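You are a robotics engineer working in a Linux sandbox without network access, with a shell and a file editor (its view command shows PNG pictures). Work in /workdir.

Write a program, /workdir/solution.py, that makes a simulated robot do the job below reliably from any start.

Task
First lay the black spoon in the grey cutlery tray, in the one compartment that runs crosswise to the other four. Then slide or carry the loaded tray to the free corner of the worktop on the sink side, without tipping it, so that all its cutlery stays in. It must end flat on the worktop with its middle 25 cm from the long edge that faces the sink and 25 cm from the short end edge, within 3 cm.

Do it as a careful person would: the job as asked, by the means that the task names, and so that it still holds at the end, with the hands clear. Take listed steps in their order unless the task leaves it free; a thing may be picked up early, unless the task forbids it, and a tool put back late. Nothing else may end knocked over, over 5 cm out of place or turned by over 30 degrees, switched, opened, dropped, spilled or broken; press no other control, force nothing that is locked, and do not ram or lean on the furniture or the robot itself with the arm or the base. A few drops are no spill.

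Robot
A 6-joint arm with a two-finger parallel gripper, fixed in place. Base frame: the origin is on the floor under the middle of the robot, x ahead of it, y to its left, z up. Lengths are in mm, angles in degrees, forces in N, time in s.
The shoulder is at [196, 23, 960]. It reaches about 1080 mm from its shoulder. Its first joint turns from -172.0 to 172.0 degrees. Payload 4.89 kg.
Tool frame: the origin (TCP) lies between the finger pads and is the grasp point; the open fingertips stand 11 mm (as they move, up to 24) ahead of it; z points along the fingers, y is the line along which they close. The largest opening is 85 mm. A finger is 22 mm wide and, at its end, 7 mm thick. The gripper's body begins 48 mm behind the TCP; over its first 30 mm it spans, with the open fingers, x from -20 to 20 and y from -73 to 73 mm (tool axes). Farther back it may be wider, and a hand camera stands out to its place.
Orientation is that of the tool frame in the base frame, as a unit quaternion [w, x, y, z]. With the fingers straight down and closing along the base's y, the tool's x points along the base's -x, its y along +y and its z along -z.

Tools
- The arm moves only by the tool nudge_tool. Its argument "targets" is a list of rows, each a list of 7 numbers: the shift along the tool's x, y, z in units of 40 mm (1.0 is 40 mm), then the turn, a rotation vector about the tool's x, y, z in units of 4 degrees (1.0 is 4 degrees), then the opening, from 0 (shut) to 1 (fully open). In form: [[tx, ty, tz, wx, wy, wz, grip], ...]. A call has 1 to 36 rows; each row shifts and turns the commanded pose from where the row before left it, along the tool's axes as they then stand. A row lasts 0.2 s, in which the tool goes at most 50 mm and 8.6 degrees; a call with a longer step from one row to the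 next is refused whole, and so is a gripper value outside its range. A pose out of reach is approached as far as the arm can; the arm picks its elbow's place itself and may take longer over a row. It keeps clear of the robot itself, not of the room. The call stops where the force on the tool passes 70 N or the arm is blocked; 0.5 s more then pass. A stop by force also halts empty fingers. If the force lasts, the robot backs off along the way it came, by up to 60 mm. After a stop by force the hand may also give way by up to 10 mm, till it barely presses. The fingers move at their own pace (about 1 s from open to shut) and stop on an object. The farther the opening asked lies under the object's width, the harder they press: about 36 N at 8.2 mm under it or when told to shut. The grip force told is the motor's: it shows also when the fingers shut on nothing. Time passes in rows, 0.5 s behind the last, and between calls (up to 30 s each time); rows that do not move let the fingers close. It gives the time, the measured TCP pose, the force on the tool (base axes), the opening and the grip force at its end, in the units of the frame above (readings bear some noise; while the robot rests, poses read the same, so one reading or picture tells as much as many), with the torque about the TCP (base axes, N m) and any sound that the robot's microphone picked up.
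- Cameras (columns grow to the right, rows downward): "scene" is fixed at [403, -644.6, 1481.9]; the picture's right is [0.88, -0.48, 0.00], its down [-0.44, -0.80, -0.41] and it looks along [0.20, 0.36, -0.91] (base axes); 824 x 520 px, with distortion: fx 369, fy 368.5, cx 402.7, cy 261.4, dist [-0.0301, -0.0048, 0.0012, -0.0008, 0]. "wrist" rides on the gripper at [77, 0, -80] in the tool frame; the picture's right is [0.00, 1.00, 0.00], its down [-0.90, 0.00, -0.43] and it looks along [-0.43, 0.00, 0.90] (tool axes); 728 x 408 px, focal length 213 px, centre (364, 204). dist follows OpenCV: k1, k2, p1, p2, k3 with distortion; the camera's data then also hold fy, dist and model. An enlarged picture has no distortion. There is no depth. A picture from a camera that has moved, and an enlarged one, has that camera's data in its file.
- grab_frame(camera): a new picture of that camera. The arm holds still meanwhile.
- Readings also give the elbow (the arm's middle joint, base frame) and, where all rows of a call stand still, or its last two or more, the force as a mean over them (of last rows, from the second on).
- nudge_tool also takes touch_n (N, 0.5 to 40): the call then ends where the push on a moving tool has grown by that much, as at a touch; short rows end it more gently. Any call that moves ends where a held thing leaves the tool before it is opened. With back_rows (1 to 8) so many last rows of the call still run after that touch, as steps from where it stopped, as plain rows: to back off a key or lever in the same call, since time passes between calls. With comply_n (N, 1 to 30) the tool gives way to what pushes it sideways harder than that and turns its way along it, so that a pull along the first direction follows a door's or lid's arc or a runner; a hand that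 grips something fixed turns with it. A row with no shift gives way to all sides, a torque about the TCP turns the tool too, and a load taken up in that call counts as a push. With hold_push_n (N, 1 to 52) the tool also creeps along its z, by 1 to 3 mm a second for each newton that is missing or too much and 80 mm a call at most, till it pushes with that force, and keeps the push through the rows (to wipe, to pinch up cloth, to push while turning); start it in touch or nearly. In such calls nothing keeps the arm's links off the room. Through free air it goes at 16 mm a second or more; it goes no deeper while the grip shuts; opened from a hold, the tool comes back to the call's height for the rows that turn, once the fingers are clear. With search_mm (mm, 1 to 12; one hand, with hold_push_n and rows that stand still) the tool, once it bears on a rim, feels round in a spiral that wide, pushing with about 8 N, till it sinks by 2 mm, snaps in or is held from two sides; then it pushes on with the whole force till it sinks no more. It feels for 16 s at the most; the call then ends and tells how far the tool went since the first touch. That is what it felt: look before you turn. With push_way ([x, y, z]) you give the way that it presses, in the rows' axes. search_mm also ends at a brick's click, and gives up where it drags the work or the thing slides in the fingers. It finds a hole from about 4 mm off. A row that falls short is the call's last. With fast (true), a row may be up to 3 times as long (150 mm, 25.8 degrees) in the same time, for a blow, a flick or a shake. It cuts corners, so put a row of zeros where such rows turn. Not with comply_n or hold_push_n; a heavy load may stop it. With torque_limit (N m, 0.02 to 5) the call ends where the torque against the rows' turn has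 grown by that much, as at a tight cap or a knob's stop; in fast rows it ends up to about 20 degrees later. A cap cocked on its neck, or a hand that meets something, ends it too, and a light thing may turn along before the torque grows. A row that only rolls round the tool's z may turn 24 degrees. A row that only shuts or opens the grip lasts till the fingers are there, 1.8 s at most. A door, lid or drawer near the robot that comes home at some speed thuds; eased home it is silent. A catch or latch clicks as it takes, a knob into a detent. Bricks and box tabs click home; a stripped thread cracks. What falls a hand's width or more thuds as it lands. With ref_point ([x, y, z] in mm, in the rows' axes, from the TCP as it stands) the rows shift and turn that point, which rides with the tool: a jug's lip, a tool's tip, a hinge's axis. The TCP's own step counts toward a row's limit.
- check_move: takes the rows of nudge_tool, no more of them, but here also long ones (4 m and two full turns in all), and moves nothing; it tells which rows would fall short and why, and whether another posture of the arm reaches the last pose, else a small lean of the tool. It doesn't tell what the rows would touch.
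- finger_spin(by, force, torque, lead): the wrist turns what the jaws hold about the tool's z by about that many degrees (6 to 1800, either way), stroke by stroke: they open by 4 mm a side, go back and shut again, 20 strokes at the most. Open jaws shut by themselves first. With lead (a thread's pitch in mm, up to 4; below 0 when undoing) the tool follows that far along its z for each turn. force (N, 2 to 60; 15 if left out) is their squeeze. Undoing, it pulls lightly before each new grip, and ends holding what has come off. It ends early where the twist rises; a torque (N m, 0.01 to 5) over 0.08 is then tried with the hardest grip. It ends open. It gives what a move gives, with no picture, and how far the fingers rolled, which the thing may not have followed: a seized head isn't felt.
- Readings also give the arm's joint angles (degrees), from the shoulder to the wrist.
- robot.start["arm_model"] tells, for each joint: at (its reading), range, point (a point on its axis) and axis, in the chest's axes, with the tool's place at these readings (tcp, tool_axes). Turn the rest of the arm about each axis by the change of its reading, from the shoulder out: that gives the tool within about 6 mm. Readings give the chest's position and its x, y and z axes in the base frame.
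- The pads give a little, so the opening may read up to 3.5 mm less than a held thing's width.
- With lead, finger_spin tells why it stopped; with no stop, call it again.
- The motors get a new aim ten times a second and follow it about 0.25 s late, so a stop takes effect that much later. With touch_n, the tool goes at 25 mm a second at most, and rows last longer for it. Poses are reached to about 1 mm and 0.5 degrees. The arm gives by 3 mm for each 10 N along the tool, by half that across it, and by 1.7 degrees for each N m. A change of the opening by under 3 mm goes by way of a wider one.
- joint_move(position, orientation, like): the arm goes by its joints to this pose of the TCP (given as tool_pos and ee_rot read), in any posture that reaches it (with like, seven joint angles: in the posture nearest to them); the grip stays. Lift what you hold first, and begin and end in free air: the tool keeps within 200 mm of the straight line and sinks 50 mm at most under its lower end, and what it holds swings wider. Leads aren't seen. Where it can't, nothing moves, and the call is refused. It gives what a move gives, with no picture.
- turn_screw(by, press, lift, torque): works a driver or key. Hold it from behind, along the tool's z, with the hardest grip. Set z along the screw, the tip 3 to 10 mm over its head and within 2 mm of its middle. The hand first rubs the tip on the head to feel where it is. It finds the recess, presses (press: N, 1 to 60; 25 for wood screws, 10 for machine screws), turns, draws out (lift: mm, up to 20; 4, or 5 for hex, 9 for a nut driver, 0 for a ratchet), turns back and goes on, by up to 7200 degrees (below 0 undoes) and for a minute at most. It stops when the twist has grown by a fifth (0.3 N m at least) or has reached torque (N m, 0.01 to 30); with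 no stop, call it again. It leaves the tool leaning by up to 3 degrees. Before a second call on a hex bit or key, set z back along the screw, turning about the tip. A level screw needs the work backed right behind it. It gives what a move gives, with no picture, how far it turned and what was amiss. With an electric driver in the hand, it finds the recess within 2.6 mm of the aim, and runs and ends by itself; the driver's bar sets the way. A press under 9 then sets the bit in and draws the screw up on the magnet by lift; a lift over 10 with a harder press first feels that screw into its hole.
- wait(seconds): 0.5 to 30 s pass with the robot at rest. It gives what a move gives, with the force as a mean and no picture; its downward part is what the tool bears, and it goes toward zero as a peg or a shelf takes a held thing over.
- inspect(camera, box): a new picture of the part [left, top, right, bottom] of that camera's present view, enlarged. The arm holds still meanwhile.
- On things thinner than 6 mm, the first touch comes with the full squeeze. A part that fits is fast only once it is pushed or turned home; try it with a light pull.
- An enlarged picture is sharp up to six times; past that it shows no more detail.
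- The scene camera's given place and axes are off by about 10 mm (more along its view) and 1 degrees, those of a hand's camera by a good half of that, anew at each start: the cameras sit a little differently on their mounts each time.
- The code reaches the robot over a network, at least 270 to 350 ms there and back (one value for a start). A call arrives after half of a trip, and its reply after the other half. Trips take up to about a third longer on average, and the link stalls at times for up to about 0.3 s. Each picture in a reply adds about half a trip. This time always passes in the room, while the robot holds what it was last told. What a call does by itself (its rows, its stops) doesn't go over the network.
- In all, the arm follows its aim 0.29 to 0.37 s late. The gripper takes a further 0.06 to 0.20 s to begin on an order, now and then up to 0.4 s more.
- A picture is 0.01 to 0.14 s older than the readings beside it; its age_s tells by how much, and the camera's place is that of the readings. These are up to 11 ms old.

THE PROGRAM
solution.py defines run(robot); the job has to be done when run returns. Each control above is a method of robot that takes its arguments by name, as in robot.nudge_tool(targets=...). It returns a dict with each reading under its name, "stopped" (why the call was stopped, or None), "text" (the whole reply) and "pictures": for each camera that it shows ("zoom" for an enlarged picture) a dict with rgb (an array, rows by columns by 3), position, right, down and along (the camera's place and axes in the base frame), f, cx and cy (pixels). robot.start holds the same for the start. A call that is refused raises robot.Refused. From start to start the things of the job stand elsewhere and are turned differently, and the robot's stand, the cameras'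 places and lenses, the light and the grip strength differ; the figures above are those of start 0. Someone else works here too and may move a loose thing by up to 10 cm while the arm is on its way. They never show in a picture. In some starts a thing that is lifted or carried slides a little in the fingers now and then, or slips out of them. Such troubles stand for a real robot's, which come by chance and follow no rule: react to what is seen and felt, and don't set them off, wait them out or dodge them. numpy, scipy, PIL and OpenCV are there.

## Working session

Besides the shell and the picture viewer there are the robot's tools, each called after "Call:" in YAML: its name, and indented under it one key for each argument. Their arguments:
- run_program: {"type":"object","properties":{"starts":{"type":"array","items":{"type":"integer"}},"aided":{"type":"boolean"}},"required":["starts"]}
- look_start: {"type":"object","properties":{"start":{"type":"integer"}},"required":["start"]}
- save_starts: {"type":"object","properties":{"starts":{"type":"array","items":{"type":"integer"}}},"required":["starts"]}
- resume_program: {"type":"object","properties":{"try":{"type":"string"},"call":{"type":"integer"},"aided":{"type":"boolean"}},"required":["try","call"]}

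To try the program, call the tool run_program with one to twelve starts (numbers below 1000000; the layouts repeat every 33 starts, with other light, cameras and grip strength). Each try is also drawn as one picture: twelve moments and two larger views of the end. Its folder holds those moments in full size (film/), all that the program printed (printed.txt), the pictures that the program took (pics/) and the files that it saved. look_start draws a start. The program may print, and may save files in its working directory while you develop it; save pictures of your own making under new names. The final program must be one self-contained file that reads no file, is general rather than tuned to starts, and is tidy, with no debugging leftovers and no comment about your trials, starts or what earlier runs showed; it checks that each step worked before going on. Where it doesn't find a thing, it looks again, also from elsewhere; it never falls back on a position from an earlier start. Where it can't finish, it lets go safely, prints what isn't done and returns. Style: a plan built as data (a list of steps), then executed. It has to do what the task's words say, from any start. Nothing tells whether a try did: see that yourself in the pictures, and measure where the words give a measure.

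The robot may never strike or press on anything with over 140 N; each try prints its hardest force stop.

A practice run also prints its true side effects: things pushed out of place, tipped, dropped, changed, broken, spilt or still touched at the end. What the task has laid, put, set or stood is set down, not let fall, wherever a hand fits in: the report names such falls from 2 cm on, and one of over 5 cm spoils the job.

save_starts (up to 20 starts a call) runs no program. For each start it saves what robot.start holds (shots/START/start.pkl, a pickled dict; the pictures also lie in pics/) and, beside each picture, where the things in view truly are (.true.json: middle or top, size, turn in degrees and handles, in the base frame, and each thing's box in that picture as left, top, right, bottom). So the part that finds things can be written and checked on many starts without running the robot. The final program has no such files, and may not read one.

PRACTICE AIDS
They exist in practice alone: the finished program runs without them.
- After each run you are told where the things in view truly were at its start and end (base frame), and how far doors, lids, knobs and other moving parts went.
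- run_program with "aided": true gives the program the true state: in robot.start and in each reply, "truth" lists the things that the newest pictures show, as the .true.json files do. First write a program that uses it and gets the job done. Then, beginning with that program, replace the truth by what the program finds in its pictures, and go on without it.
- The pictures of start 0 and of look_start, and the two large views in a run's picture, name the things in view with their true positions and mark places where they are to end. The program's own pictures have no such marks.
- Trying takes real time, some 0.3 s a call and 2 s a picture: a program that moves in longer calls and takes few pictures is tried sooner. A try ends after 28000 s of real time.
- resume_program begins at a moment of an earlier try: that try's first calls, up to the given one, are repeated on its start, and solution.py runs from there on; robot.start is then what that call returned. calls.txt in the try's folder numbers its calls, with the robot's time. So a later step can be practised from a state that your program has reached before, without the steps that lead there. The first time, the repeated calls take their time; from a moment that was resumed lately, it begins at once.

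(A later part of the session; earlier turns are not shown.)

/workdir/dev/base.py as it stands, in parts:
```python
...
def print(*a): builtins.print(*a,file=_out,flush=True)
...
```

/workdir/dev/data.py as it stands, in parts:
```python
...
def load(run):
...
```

```bash
cd /workdir; ls; ls dev runs; cat dev/p1_head.py; cat dev/p2_vision.py
```

```text
dev
pics
runs
shots
solution.py
start0
dev:
aided.py
base.py
cal.pkl
data.py
fit1.py
fit2.py
geo.py
lib_motion.py
m.png
mont.py
mounts.pkl
p1_head.py
p2_vision.py
reach.py
rect.py
scenes0.png
scenes1.png
scenes2.png
scenes3.png
scenes4.png
scenes5.png
sheet.py
show.py
sp.py
t_vis.py
tr.py
tr.sh
v1.py

runs:
003_start0
004_start0
005_start0
006_start0
007_start1
007_start10
007_start15
007_start17
007_start19
007_start2
007_start22
007_start3
007_start4
007_start7
008_start0
"""Lay the black spoon in the cutlery tray, then slide the tray to the worktop's free corner.

Everything is found with the hand camera, by fitting the known outlines of the tray, the spoon
and the worktop's corner to its pictures. The robot stands in the aisle on the sink side, with
the worktop's free end to its left. Lengths are in mm, angles in degrees, forces in N.
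"""
import copy
import itertools
from dataclasses import dataclass, field, replace
from typing import Callable

import cv2
import numpy as np
from scipy.ndimage import gaussian_filter1d, maximum_filter
from scipy.optimize import least_squares
from scipy.spatial.transform import Rotation

UP = np.array([0.0, 0.0, 1.0])

# The job.
GOAL_INSET = 250.0
GOAL_TOLERANCE = 12.0
USUAL_WORKTOP_HEIGHT = 914.0  # only to aim the first look; the height is then measured

# The tray, from the middle of its underside; the crosswise compartment lies toward -y.
TRAY_HALF = np.array([145.0, 180.0])
RIM_WIDTH, RIM_HEIGHT = 7.5, 50.0
DIVIDERS_X, CROSS_DIVIDER_Y, DIVIDER_HEIGHT = (0.0, -68.0, 68.0), -105.5, 47.0
FLOOR_HEIGHT = 4.0
COMPARTMENT_Y = -139.0

# The spoon, from the surface under its middle; the bowl lies toward +x.
SPOON_HALF_LENGTH = 101.0
BOWL = np.array([73.5, 0.0, 11.0])
BOWL_RADII = np.array([27.5, 20.0])
HANDLE_X = (-101.0, -90.0, -70.0, -50.0, -30.0, -10.0, 10.0, 30.0, 46.0)
HANDLE_Z = (2.0, 3.0, 6.0, 10.0, 14.0, 17.5, 19.5, 16.0, 11.0)
HANDLE_HALF_WIDTH = (3.0, 5.3, 5.3, 4.6, 3.8, 3.2, 2.7, 2.6, 3.5)

# The arm and its hand.
SHOULDER = np.array([60.0, 0.0, 960.0])
WRIST_SIDE, WRIST_LINK, HAND_LENGTH = 134.0, 100.0, 242.0
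LONGEST_STRETCH = 803.0  # shoulder to wrist, with the elbow still a little bent
WRIST_RANGE = 165.0
FULL_OPENING = 85.0
FINGERTIP = np.array([0.0, 0.0, 24.0])
FINGER_OUT = (0.0, 7.0, 11.0, 18.0, 23.0, 32.0)  # a finger's outer side: so far from its pad ...
FINGER_UP = (0.0, 0.0, 34.0, 40.0, 41.5, 43.0)  # ... it is so far behind the tip
CAMERA = np.array([77.0, 0.0, -80.0])
SIGHT = np.array([-0.12, 0.0, 0.99])  # the middle of what the camera sees past the fingers
FREE_ROWS = 220  # picture rows that the fingers never cover
MOUNT_SLACK = np.array([5.0, 5.0, 5.0, 0.5, 0.5, 0.5])


class Setback(Exception):
    """A step did not work out."""


# ---------------------------------------------------------------- geometry

def turn(order, *angles):
    return Rotation.from_euler(order, angles, degrees=True).as_matrix().reshape(3, 3)


def nearest(angle, reference, period=360.0):
    return angle - period * round((angle - reference) / period)


def unit(vectors):
    return vectors / np.linalg.norm(vectors, axis=-1, keepdims=True)


@dataclass(frozen=True)
class Pose:
    """A frame: its origin, and its axes as the columns of a matrix."""
    origin: np.ndarray
    axes: np.ndarray

    @classmethod
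    def level(cls, origin, yaw):
        return cls(np.asarray(origin, float), turn("z", yaw))

    @property
    def yaw(self):
        return np.degrees(np.arctan2(self.axes[1, 0], self.axes[0, 0]))

    def world(self, points):
        return self.origin + np.asarray(points) @ self.axes.T

    def local(self, points):
        return (np.asarray(points) - self.origin) @ self.axes

    def shifted(self, by):
        return Pose(self.origin + by, self.axes)

    def carrying(self, inner):
        """The pose in the base frame of a frame given in this one."""
        return Pose(self.world(inner.origin), self.axes @ inner.axes)

    def inverse(self):
        return Pose(-self.origin @ self.axes, self.axes.T)


# ---------------------------------------------------------------- seeing

class View:
    """A picture of the hand camera, with layers that hardly depend on the light."""

    def __init__(self, picture, mount):
        self.picture = picture
        log = np.log(cv2.GaussianBlur(picture["rgb"].astype(np.float32), (0, 0), 0.6) + 8.0)
        light, blue = log.mean(axis=2), log[..., 2] - log[..., 0]
        self.layers = {"dark": -light, "worktop": 3.0 * blue, "tray": light - 3.0 * blue}
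        self.told = Pose(np.asarray(picture["position"], float),
                         np.column_stack([picture[k] for k in ("right", "down", "along")]))
        self.camera = self.told
        self.camera = self.mounted(mount).camera

    def mounted(self, mount):
        """The same view, with the camera shifted and turned on its mount."""
        view = copy.copy(self)
        twist = Rotation.from_rotvec(mount[3:], degrees=True).as_matrix()
        view.camera = self.told.carrying(Pose(mount[:3], twist))
        return view

    def project(self, points):
        rays = self.camera.local(points)
        centre = np.array([self.picture["cx"], self.picture["cy"]]) - 0.5
        return self.picture["f"] * rays[..., :2] / np.maximum(rays[..., 2:], 1e-3) + centre

    def sample(self, layer, points):
        """The layer's values where these points show; NaN where they are out of sight."""
        pixels = np.clip(self.project(points), -9.0, 9999.0).astype(np.float32)
        values = cv2.remap(self.layers[layer][:FREE_ROWS], pixels.reshape(-1, *pixels.shape[-2:]),
                           None, cv2.INTER_LINEAR, borderValue=np.nan)
        return values.reshape(pixels.shape[:-1])

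    def plan_grid(self, height, yaw, cell, radius):
        """A level square grid of points under the camera, at that height."""
        ticks = np.arange(-radius, radius + cell / 2, cell)
        x, y = np.meshgrid(ticks, ticks, indexing="ij")
        under = Pose.level([*self.camera.origin[:2], height], yaw)
        return under.world(np.dstack([x, y, np.zeros_like(x)]))


@dataclass(frozen=True)
class Outline:
    """Short pieces of edge on a thing; across each, the layer falls along the normal."""
    layer: str
    points: np.ndarray
    normals: np.ndarray
    piece: float
    least_fall: float
    far_side_only: bool  # a piece shows only where its normal points away from the camera


def straight_edges(layer, lines, least_fall, piece=45.0):
    """An outline of lines (axis of the normal, its sign, place, from, to, height)."""
    points, normals = [], []
    for axis, sign, place, start, end, height in lines:
        count = round((end - start) / piece)
        for along in start + (np.arange(count) + 0.5) * (end - start) / count:
            points.append([along, place, height] if axis else [place, along, height])
            normals.append(sign * np.eye(3)[axis])
    return Outline(layer, np.array(points), np.array(normals), piece, least_fall, True)


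def tray_outline():
    rim, divider, half_thick = RIM_HEIGHT - 3.0, DIVIDER_HEIGHT - 2.5, 1.9  # edges are rounded
    lines = []
    for sign in (-1, 1):
        for axis in (0, 1):
            run = TRAY_HALF[1 - axis] - 18.0
            lines.append((axis, sign, sign * TRAY_HALF[axis], -run, run, rim))
            lines.append((axis, -sign, sign * (TRAY_HALF[axis] - RIM_WIDTH), -run, run, rim))
        lines += [(0, sign, x + sign * half_thick, -103.0, 165.0, divider) for x in DIVIDERS_X]
        lines.append((1, sign, CROSS_DIVIDER_Y + sign * half_thick, -135.0, 135.0, divider))
    return straight_edges("tray", lines, 0.04)


def corner_outline():
    """The worktop's corner: x runs in from the long edge, y out over the end edge."""
    lines = [(0, -1, 0.0, -580.0, -40.0, -3.0), (1, 1, 0.0, 40.0, 400.0, -3.0)]
    return straight_edges("worktop", lines, 0.04)


def handle_points(x):
    x = np.asarray(x, float)
    return np.stack([x, np.zeros_like(x), np.interp(x, HANDLE_X, HANDLE_Z)], axis=-1)


def spoon_outline():
    x = np.arange(-88.0, 40.0, 11.0)
    across = np.interp(x, HANDLE_X, HANDLE_HALF_WIDTH)[:, None] * [0.0, 1.0, 0.0]
    around = np.radians(np.arange(-150.0, 151.0, 20.0))
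    circle = np.column_stack([np.cos(around), np.sin(around), np.zeros_like(around)])
    points = [handle_points(x) + across, handle_points(x) - across,
              BOWL + circle * [*BOWL_RADII, 0.0], handle_points([-SPOON_HALF_LENGTH])]
    normals = [unit(across), -unit(across), unit(circle / [*BOWL_RADII, 1.0]), [[-1.0, 0.0, 0.0]]]
    return Outline("dark", np.vstack(points), np.vstack(normals), 6.0, 0.06, False)


TRAY, CORNER, SPOON = tray_outline(), corner_outline(), spoon_outline()


@dataclass(frozen=True)
class Edges:
    """The pieces of an outline that are in sight in one view, and the edges found near them."""
    points: np.ndarray
    pixels: np.ndarray
    normals: np.ndarray  # in the picture
    scale: np.ndarray  # pixels per mm across the edge
    found: np.ndarray

    def misfit(self, view, pose):
        return np.sum((view.project(pose.world(self.points)) - self.pixels) * self.normals, axis=1)


def find_edges(view, outline, pose, reach):
    """Look for each piece's edge, up to `reach` either way from where the pose puts it."""
    points, normals = pose.world(outline.points), outline.normals @ pose.axes.T
    tangents = np.cross(pose.axes[:, 2], normals)
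    offsets = np.arange(-reach - 2.0, reach + 2.1, 0.5)
    along = np.linspace(-0.45, 0.45, 13) * outline.piece
    patches = (points[:, None, None] + normals[:, None, None] * offsets[:, None, None]
               + tangents[:, None, None] * along[:, None])
    profiles = view.sample(outline.layer, patches).mean(axis=2)

    pixels = view.project(points)
    across = unit(view.project(points + tangents) - pixels + 1e-9) @ [[0.0, 1.0], [-1.0, 0.0]]
    scale = np.abs(np.sum((view.project(points + normals) - pixels) * across, axis=1))
    seen = np.isfinite(profiles).all(axis=1) & (scale > 0.22)
    if outline.far_side_only:
        seen &= np.sum((points - view.camera.origin) * normals, axis=1) > 0.0

    fall = -2.0 * gaussian_filter1d(profiles[seen], 1.2, axis=1, order=1, mode="nearest")
    peak = np.argmax((fall * np.exp(-0.5 * (offsets / reach) ** 2))[:, 1:-1], axis=1) + 1
    before, top, after = (fall[np.arange(len(peak)), peak + k] for k in (-1, 0, 1))
    curve = np.minimum(before - 2.0 * top + after, -1e-6)
    offset = offsets[peak] + 0.5 * np.clip(0.5 * (before - after) / curve, -1.0, 1.0)
    return Edges(outline.points[seen], view.project(points[seen] + normals[seen] * offset[:, None]),
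                 across[seen], scale[seen], top / scale[seen] > outline.least_fall)


@dataclass(frozen=True)
class Fit:
    pose: Pose
    mount: np.ndarray
    seen: int  # pieces of the outline in sight
    match: float  # the share of them that lie on an edge, in the worst view

    def good(self, seen, match=0.7):
        return self.seen >= seen and self.match >= match


def fit(views, outline, guess, slack, reaches, mount=None):
    """Fit the outline's pose to the views, and with `mount` the camera's mount as well.

    The slack says how far x, y, z, yaw and pitch may be expected to stray from the guess.
    """
    slack = np.concatenate([slack, MOUNT_SLACK * (mount is not None)])
    free = slack > 0.0

    def unpack(amounts):
        change = np.zeros(len(slack))
        change[free] = amounts * slack[free]
        pose = Pose(guess.origin + change[:3], guess.axes @ turn("ZY", *change[3:5]))
        if mount is None:
            return pose, None, views
        return pose, mount + change[5:], [view.mounted(mount + change[5:]) for view in views]

    def residuals(amounts, edges):
        pose, _, posed = unpack(amounts)
        misfits = [e.misfit(view, pose)[e.found] for e, view in zip(edges, posed)]
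        return np.concatenate([*misfits, 0.4 * amounts])

    amounts = np.zeros(free.sum())
    for reach in reaches:
        pose, _, posed = unpack(amounts)
        edges = [find_edges(view, outline, pose, reach) for view in posed]
        amounts = least_squares(residuals, amounts, args=(edges,), loss="cauchy",
                                f_scale=reach / 5.0, max_nfev=15).x

    pose, new_mount, posed = unpack(amounts)
    edges = [find_edges(view, outline, pose, 5.0) for view in posed]
    hits = [e.found & (np.abs(e.misfit(view, pose)) < np.maximum(1.3, 2.2 * e.scale))
            for e, view in zip(edges, posed)]
    match = min(hit.mean() if len(hit) else 0.0 for hit in hits)
    return Fit(pose, new_mount, sum(map(len, hits)), match)


def search(view, outline, height, yaws):
    """The level pose at that height where an outline of straight edges shows best."""
    cell, radius, margin = 4.0, 700.0, 150
    size = int(2 * radius / cell) + 1
    ticks = np.arange(size) - size // 2
    best_score, best = -1.0, None
    for yaw in yaws:
        grid = view.plan_grid(height + outline.points[:, 2].mean(), yaw, cell, radius)
        plan = view.sample(outline.layer, grid)
        falls = {}
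        for axis in (0, 1):
            away = np.expand_dims(np.sign(ticks), 1 - axis).astype(np.float32)
            fall = np.tanh(np.nan_to_num(-np.gradient(plan, axis=axis) * away) / 0.08)
            fall = cv2.blur(fall, (11, 1) if axis == 0 else (1, 11))
            fall = cv2.dilate(fall, np.ones((2, 1) if axis == 0 else (1, 2)))
            for sign in (-1, 1):
                falls[axis, sign] = np.pad(fall * (away == sign), margin)
        score = np.zeros((size, size), np.float32)
        for point, normal in zip(outline.points, outline.normals):
            axis = int(abs(normal[1]))
            i, j = np.round(point[:2] / cell).astype(int) + margin
            score += falls[axis, int(normal[axis])][i:i + size, j:j + size]
        peak = np.unravel_index(np.argmax(score), score.shape)
        if score[peak] > best_score:
            best_score, best = score[peak], Pose.level([*grid[peak][:2], height], yaw)
    return best


def spoon_guesses(view, height):
    """Level poses at that height where a dark bowl has a dark line running from it."""
    cell = 3.0
    grid = view.plan_grid(height + BOWL[2], 0.0, cell, 600.0)
    plan = view.sample("dark", grid)
    inside = cv2.blur(np.nan_to_num(plan, nan=-9.0), (7, 7))
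    outside = cv2.blur(np.nan_to_num(plan, nan=0.0), (3, 3))
    ring = [np.roll(outside, np.round(turn("z", a)[:2, 0] * 36.0 / cell).astype(int), (0, 1))
            for a in range(0, 360, 30)]
    blob = inside - np.sort(ring, axis=0)[-4]
    peaks = np.argwhere((blob == maximum_filter(blob, 13)) & (blob > 0.25))
    peaks = sorted(map(tuple, peaks), key=lambda peak: -blob[peak])[:6]

    line = handle_points(np.arange(-85.0, 36.0, 8.0)) - BOWL
    strip = line[:, None] + np.array([-11.0, -2.0, 0.0, 2.0, 11.0])[:, None] * [0.0, 1.0, 0.0]
    yaws = np.arange(0.0, 360.0, 2.0)
    strips = np.array([strip @ turn("z", yaw).T for yaw in yaws])
    guesses = []
    for peak in peaks:
        dark = view.sample("dark", grid[peak] + strips)
        ridge = dark[..., 1:4].max(axis=-1) - np.maximum(dark[..., 0], dark[..., 4])
        score = np.clip(np.nan_to_num(ridge), -0.2, 0.6).mean(axis=1)
        if score.max() > 0.08:
            bowl = Pose.level(grid[peak], yaws[np.argmax(score)])
            guesses.append(replace(bowl, origin=bowl.world(-BOWL)))
    return guesses
```

```bash
cd /workdir; cat dev/aided.py; cat dev/t_vis.py; cat dev/data.py; cat dev/show.py; cat dev/mont.py; cat dev/tr.sh
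```

```text
import json
import numpy as np
from scipy.spatial.transform import Rotation as Rot
UP=np.array([0,0,1.])
def quat_R(q): return Rot.from_quat([q[1],q[2],q[3],q[0]]).as_matrix()
def heading(d): return np.array([np.cos(np.radians(d)),np.sin(np.radians(d)),0.])
def frame(yaw,lean): return (Rot.from_rotvec(lean,degrees=True)*Rot.from_euler('z',yaw,degrees=True)).as_matrix()@np.diag([-1.,1.,-1.])
def split(R):
    ax=np.cross(-UP,R[:,2]); n=np.linalg.norm(ax)
    lean=ax*(np.degrees(np.arcsin(min(n,1)))/n) if n>1e-9 else ax
    R0=Rot.from_rotvec(-lean,degrees=True).as_matrix()@R
    return np.degrees(np.arctan2(-R0[1,0],-R0[0,0])),lean
def near(a,ref,period=360.): return a-period*round((a-ref)/period)
def stretch(p,R):
    a=R[:,2]; W=p-242*a-[60,0,960]
    phi=np.arctan2(W[1],W[0])-np.arcsin(127/np.hypot(W[0],W[1]))
    n=np.array([-np.sin(phi),np.cos(phi),0]); u=np.cross(a,n); u/=np.linalg.norm(u)
    return np.linalg.norm(W-127*n-100*u)
def outward(p):
    d=np.array([p[0]-60,p[1],0.]); return np.cross(d/np.linalg.norm(d),UP)
def reachable(pivot,offs,yaw,lim=795):
    for l in np.arange(0,40,1.):
        lean=l*outward(pivot); R=frame(yaw,lean); p=pivot-R@offs
        if stretch(p,R)<lim: break
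    return p,yaw,lean
class Arm:
    def __init__(s,robot):
        s.robot=robot; s.r=robot.start; s.grip=1.0; s.log=[]; s.T={}; s.note(robot.start)
    def note(s,r):
        for t in r.get('truth',[]): s.T[t['name']]=t
    @property
    def p(s): return np.array(s.r['tool_pos'],float)
    @property
    def R(s): return quat_R(s.r['ee_rot'])
    def pose(s):
        y,l=split(s.R); j=s.r['joint angles']
        return s.p,near(y,j[0]-j[6]),l
    def move(s,p,yaw=None,lean=None,step=45.,turn=8.,grip=None,**kw):
        p0,y0,l0=s.pose(); p=np.array(p,float)
        yaw=y0 if yaw is None else yaw; lean=l0 if lean is None else np.array(lean,float)
        if grip is not None: s.grip=grip
        n=int(max(1,np.ceil(np.linalg.norm(p-p0)/step),np.ceil(np.hypot(yaw-y0,np.linalg.norm(lean-l0))/turn)))
        Rs=[frame(y0+(yaw-y0)*i/n,l0+(lean-l0)*i/n) for i in range(n+1)]
        rows=[[*map(float,Rs[i].T@(p-p0)/n/40),*map(float,Rot.from_matrix(Rs[i].T@Rs[i+1]).as_rotvec(degrees=True)/4),s.grip] for i in range(n)]
        if 'touch_n' not in kw: rows+=[[0,0,0,0,0,0,s.grip]]*2
        for i in range(0,len(rows),36):
            s.r=s.robot.nudge_tool(targets=rows[i:i+36],**kw)
            if s.r['stopped']: break
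        extra=[l for l in s.r['text'].split('\n') if not l.split(':')[0] in ('t','tool_pos','ee_rot','contact_force','wrist_torque','width','gripper_force','joint angles','elbow','chest position','chest axes',"joints allow a turn about the tool's z of")]
        print('move',np.round(p),round(yaw),np.round(lean),'err',np.round(s.p-p,1),round(np.degrees(Rot.from_matrix(s.R.T@Rs[-1]).magnitude()),1),'t',s.r['t'],'F',s.r['contact_force'],'w',s.r['width'],[e[:90] for e in extra])
        return s.r
    def fingers(s,g):
        s.grip=g; s.r=s.robot.nudge_tool(targets=[[0,0,0,0,0,0,g]]*3); print('fingers',g,s.r['width'],s.r['gripper_force'],s.r['contact_force'])
    def shot(s,name):
        r=s.robot.grab_frame(camera='wrist'); s.note(r)
        s.log.append(dict(name=name,truth=dict(s.T),tool_pos=s.r['tool_pos'],ee_rot=s.r['ee_rot'],width=s.r['width']))
        json.dump(s.log,open('log.json','w'))
        sp=s.T.get('black spoon'); tr=s.T.get('cutlery tray')
        print('   shot',name,sp and (sp['centre'],sp['yaw'],sp['tilt']),tr and (tr['centre'],tr['yaw'],tr['tilt']))
    def look(s,name,target,dist,yaw):
        offs=np.array([77,0,-80.])+dist*np.array([-np.sin(np.radians(7)),0,np.cos(np.radians(7))])
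        s.move(*reachable(np.array(target,float),offs,yaw,780)); s.shot(name)
def run(robot):
    a=Arm(robot); Z=914; O=np.zeros(3)
    a.grip=0.4
    a.look('survey',[480,-400,Z],480,0); a.look('survey',[720,-400,Z],480,0)
    tray=lambda:(np.array(a.T['cutlery tray']['centre']),near(a.T['cutlery tray']['yaw'],0,180))
    spoon=lambda:(np.array(a.T['black spoon']['centre']),a.T['black spoon']['yaw'])
    c,ty=tray(); c[2]=Z+50
    a.look('cal',c,370,0); a.look('cal',c,400,80); a.look('cal',c,200,0); a.look('cal',c,400,-100); a.look('cal',c,200,-160)
    a.look('corner',[440,200,Z],460,0)
    w=np.array(a.T['peninsula worktop']['top']); goal=np.array([w[0]-415+250,w[1]+770-250])
    for attempt in range(4):
        c,sy=spoon(); yaw=near(sy,-60,180)
        a.look('spoon',c,300,yaw)
        for k in range(4):
            c,sy=spoon(); yaw=near(sy,-60,180)
            tip=np.array([c[0],c[1],Z+8.])+5*heading(sy)
            p,_,lean=reachable(tip+50*UP,np.array([0,0,24.]),yaw)
            R=frame(yaw,lean); y=np.cross(R[:,2],-heading(yaw)); 
            a.move(p,yaw,lean,grip=0.4); a.move(p,yaw,lean); a.shot('pregrasp')
            if np.linalg.norm(spoon()[0]-c)>3: continue
            a.move(p-70*UP,step=4,touch_n=3); zt=a.p[2]; print('touch',zt)
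            a.move(a.p+7*UP); a.shot('around')
            if np.linalg.norm(spoon()[0]-c)<3: break
            a.move(p)
        a.fingers(0.); g=a.p; _,gy,gl=a.pose(); a.shot('gripped')
        a.move(g+30*UP,step=15); a.shot('lifted')
        if a.r['width']<0.5: a.move(a.p+80*UP,grip=0.4); a.shot('lost'); continue
        pitch=gl@heading(gy+90)
        c,ty=tray(); py=near(ty,gy,180); pl=pitch*heading(py+90)
        def place():
            c,ty=tray(); py=near(ty,gy,180)
            t=c-139*heading(ty+90); t[2]=Z+12
            return t-24*frame(py,pl)[:,2],py,pl
        p,py,pl=place()
        a.move(g+85*UP,step=25)
        a.move(p+80*UP,py,pl,step=30); a.shot('above')
        if a.r['width']<0.5: a.move(a.p+80*UP,grip=0.4); a.shot('lost'); continue
        p,py,pl=place(); a.move(p+60*UP,py,pl); a.shot('above2')
        a.move(p-15*UP,step=4,touch_n=4); print('place dz',a.p[2]-p[2]); a.shot('down')
        a.fingers(0.22); a.move(a.p+80*UP,step=20); a.shot('released')
        c,ty=tray(); t=c-139*heading(ty+90); a.look('check',t,330,near(ty,py,180))
        if abs(spoon()[0][2]-929)<5 and np.linalg.norm((spoon()[0]-t)[:2])<40: break
    c,ty=tray(); c[2]=Z+50; a.look('tray',c,400,ty-90)
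    for k in range(3):
        c,ty=tray(); t=c+10*heading(ty+90); t[2]=Z+47-15+24
        a.move(t+50*UP,ty-90,O,grip=0.3); a.move(t+50*UP,ty-90,O); a.shot('pregrip')
        if np.linalg.norm(tray()[0]-c)<3: break
    a.move(t,step=4,touch_n=4); a.shot('straddle'); a.fingers(0.); a.shot('gripped tray')
    off=a.p[:2]-tray()[0][:2]
    a.move([goal[0]+off[0],a.p[1],a.p[2]],-90,O,step=12,turn=2); a.shot('slid')
    a.move([*(goal+off),a.p[2]],-90,O,step=15); a.shot('slid')
    a.fingers(0.3); a.move(a.p+80*UP)
    a.look('final',[*goal,Z+50],400,0)
    print('goal',goal,'tray',tray())
import sys,time; sys.path.insert(0,'dev')
exec(open('dev/p1_head.py').read()+open('dev/p2_vision.py').read())
from data import load
import glob,pickle
np.set_printoptions(precision=1,suppress=True,linewidth=170)
def err(p,t,per=360): return np.r_[p.origin-[*t['centre'][:2],914],nearest(p.yaw-t['yaw'],0,per)]
out={}
for run in sys.argv[1:]:
    L=load(run); T=L[2]['truth']; tt=dict(T['cutlery tray']); tt['yaw']-=180
    print(run); ok=None
    for e in L[:2]:
        v=View(e['pic'],np.zeros(6)); t=time.time(); g=search(v,TRAY,914,range(0,360,3)); t=time.time()-t
        f=fit([v],TRAY,g,[30,30,10,5,0],(10,5,3))
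        print('  search',err(g,tt),'fit',err(f.pose,tt),f.seen,round(f.match,2),round(t,1))
        if ok is None and f.good(25): ok=f,v
    C=[View(e['pic'],np.zeros(6)) for e in L if e['name']=='cal']
    for sel in ((0,1,2,3,4),(1,2,3)):
        t=time.time(); f=fit([ok[1]]+[C[i] for i in sel],TRAY,ok[0].pose,[20,20,20,3,0],(14,9,5,3),np.zeros(6))
        print('  cal',err(f.pose,tt),f.mount,f.seen,round(f.match,2),round(time.time()-t,1))
        if len(sel)==5: m=f.mount; z=f.pose.origin[2]
    out[run]=(m,z)
    e=[e for e in L if e['name']=='corner'][0]; v=View(e['pic'],m); w=e['truth']['peninsula worktop']['top']
    g=search(v,CORNER,z,range(-30,31,3)); f=fit([v],CORNER,g,[30,30,0,5,0],(10,5,4))
    print('  corner',g.origin-[w[0]-415,w[1]+770,914],f.pose.origin-[w[0]-415,w[1]+770,914],round(f.pose.yaw,2),f.seen,round(f.match,2))
pickle.dump(out,open('dev/cal.pkl','wb'))
import json,glob,cv2,numpy as np
def load(run):
    L=json.load(open(run+'/log.json'))
    fs=sorted(glob.glob(run+'/pics/*_wrist.png'))[1:]
    assert len(fs)>=len(L),(run,len(fs),len(L))
    for e,f in zip(L,fs):
        p=json.load(open(f[:-4]+'.json'))
        for k in('position','right','down','along'): p[k]=np.array(p[k])
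        p['rgb']=cv2.imread(f)[:,:,::-1].copy(); e['pic']=p; e['file']=f
    return L
import sys; sys.path.insert(0,'/workdir/dev')
from data import *; from sheet import sheet
ims=[]
for a in sys.argv[3:]:
    run,names=a.split(':'); L=load('runs/'+run)
    for n in names.split(','):
        n,_,k=n.partition('#'); e=[e for e in L if e['name']==n][int(k or 0)]
        im=e['pic']['rgb']; cv2.putText(im,run[4:]+' '+n,(5,400),0,0.8,(255,255,0),2); ims.append(im)
sheet(ims,int(sys.argv[1]),'dev/m.png',float(sys.argv[2]))
import sys,cv2,numpy as np
sys.path.insert(0,'/workdir/dev')
from sheet import sheet
out=sys.argv[1]; cols=int(sys.argv[2]); sc=float(sys.argv[3])
ims=[]
for f in sys.argv[4:]:
    im=cv2.imread(f)[:,:,::-1].copy()
    cv2.putText(im,'/'.join(f.split('/')[-3::2])[-30:],(5,18),0,0.6,(255,255,0),1)
    ims.append(im)
sheet(ims,cols,out,sc)
#!/bin/bash
grep -vE "shot (survey|cal|corner)" $1/trace.txt | tail -n +9 | sed -E "s/\['mean force[^]]*\]'\]//; s/, 'mean force[^]]*\]'//; s/: the force on the tool changed.*//; s/\.0([],)])/\1/g; s/ +/ /g" | cut -c1-170
```

View /workdir/start0/pics/000_scene.png

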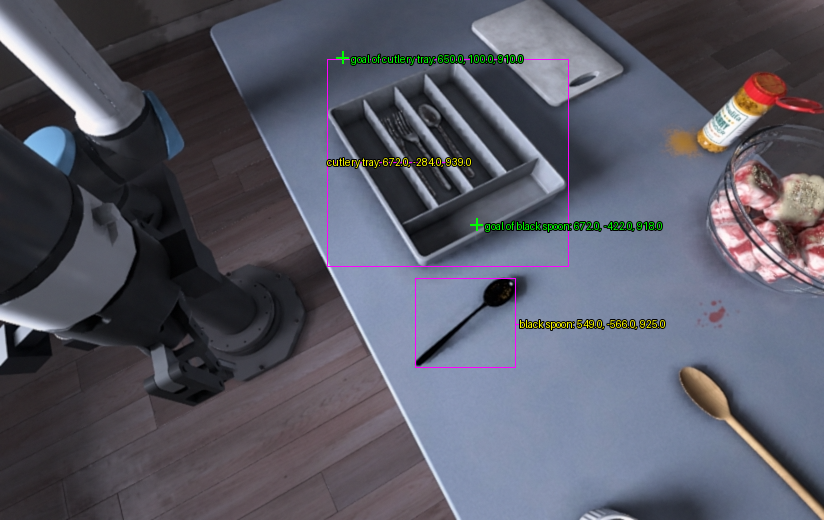

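```bash
cd /workdir; python dev/show.py 3 0.75 006_start0:survey#0,survey#1,spoon,pregrasp,around,lifted,above,above2,down,check,pregrip,final; python - <<'E'
import json
L=json.load(open('runs/006_start0/log.json'))
print([e['name'] for e in L])
for k,v in L[-1]['truth'].items(): print(k,v)
E
```

```text
['survey', 'survey', 'cal', 'cal', 'cal', 'cal', 'cal', 'corner', 'spoon', 'pregrasp', 'around', 'gripped', 'lifted', 'above', 'above2', 'down', 'released', 'check', 'tray', 'pregrip', 'straddle', 'gripped tray', 'slid', 'slid', 'final']
black spoon {'name': 'black spoon', 'centre': [641.0, -38.0, 929.0], 'size': [202.0, 40.0, 21.0], 'yaw': 0.0, 'tilt': 0, 'foot_top_z': [918.0, 939.0]}
tray {'name': 'tray', 'top': [648.0, -38.0, 918.0], 'size': [262.0, 56.0], 'yaw': -180.0}
cutlery tray {'name': 'cutlery tray', 'centre': [648.0, 100.0, 939.0], 'size': [290.0, 360.0, 50.0], 'yaw': -180.0, 'tilt': 0, 'foot_top_z': [914.0, 964.0]}
peninsula worktop {'name': 'peninsula worktop', 'top': [815.0, -420.0, 914.0], 'size': [810.0, 1520.0], 'yaw': 180.0}
fork {'name': 'fork', 'centre': [598.0, 133.0, 929.0], 'size': [195.0, 25.0, 22.0], 'yaw': 90.0, 'tilt': 0, 'foot_top_z': [918.0, 940.0], 'handles': [[598.0, 106.0, 925.0]]}
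dessert spoon {'name': 'dessert spoon', 'centre': [682.0, 133.0, 927.0], 'size': [189.0, 39.0, 18.0], 'yaw': 90.0, 'tilt': 0, 'foot_top_z': [918.0, 936.0], 'handles': [[682.0, 107.0, 926.0]]}
plastic board {'name': 'plastic board', 'centre': [1040.0, -130.0, 919.0], 'size': [300.0, 200.0, 11.0], 'yaw': -88.0, 'tilt': 0, 'foot_top_z': [914.0, 925.0]}
ramekin {'name': 'ramekin', 'centre': [550.0, -900.0, 937.0], 'size': [90.0, 88.0, 46.0], 'yaw': 180.0, 'tilt': 0, 'foot_top_z': [914.0, 960.0]}
wooden spoon {'name': 'wooden spoon', 'centre': [810.0, -930.0, 922.0], 'size': [299.0, 48.0, 16.0], 'yaw': 100.0, 'tilt': 0, 'foot_top_z': [914.0, 930.0], 'handles': [[820.0, -989.0, 920.0]]}
oxtail piece {'name': 'oxtail piece', 'centre': [1057.0, -620.0, 994.0], 'size': [87.0, 70.0, 34.0], 'yaw': -152.0, 'tilt': 13, 'foot_top_z': [966.0, 1023.0]}
kitchen scale tare button {'name': 'kitchen scale tare button', 'centre': [954.0, 185.0, 933.0], 'handles': [[954.0, 185.0, 935.0]], 'moves': 'slides', 'axis': [0.0, 0.0, -1.0], 'now': -0.0, 'shut_open': [0.0, 2.0]}
kitchen scale {'name': 'kitchen scale', 'centre': [1040.0, 240.0, 923.0], 'size': [170.0, 220.0, 18.0], 'yaw': -90.0, 'tilt': 0, 'foot_top_z': [914.0, 932.0]}
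```

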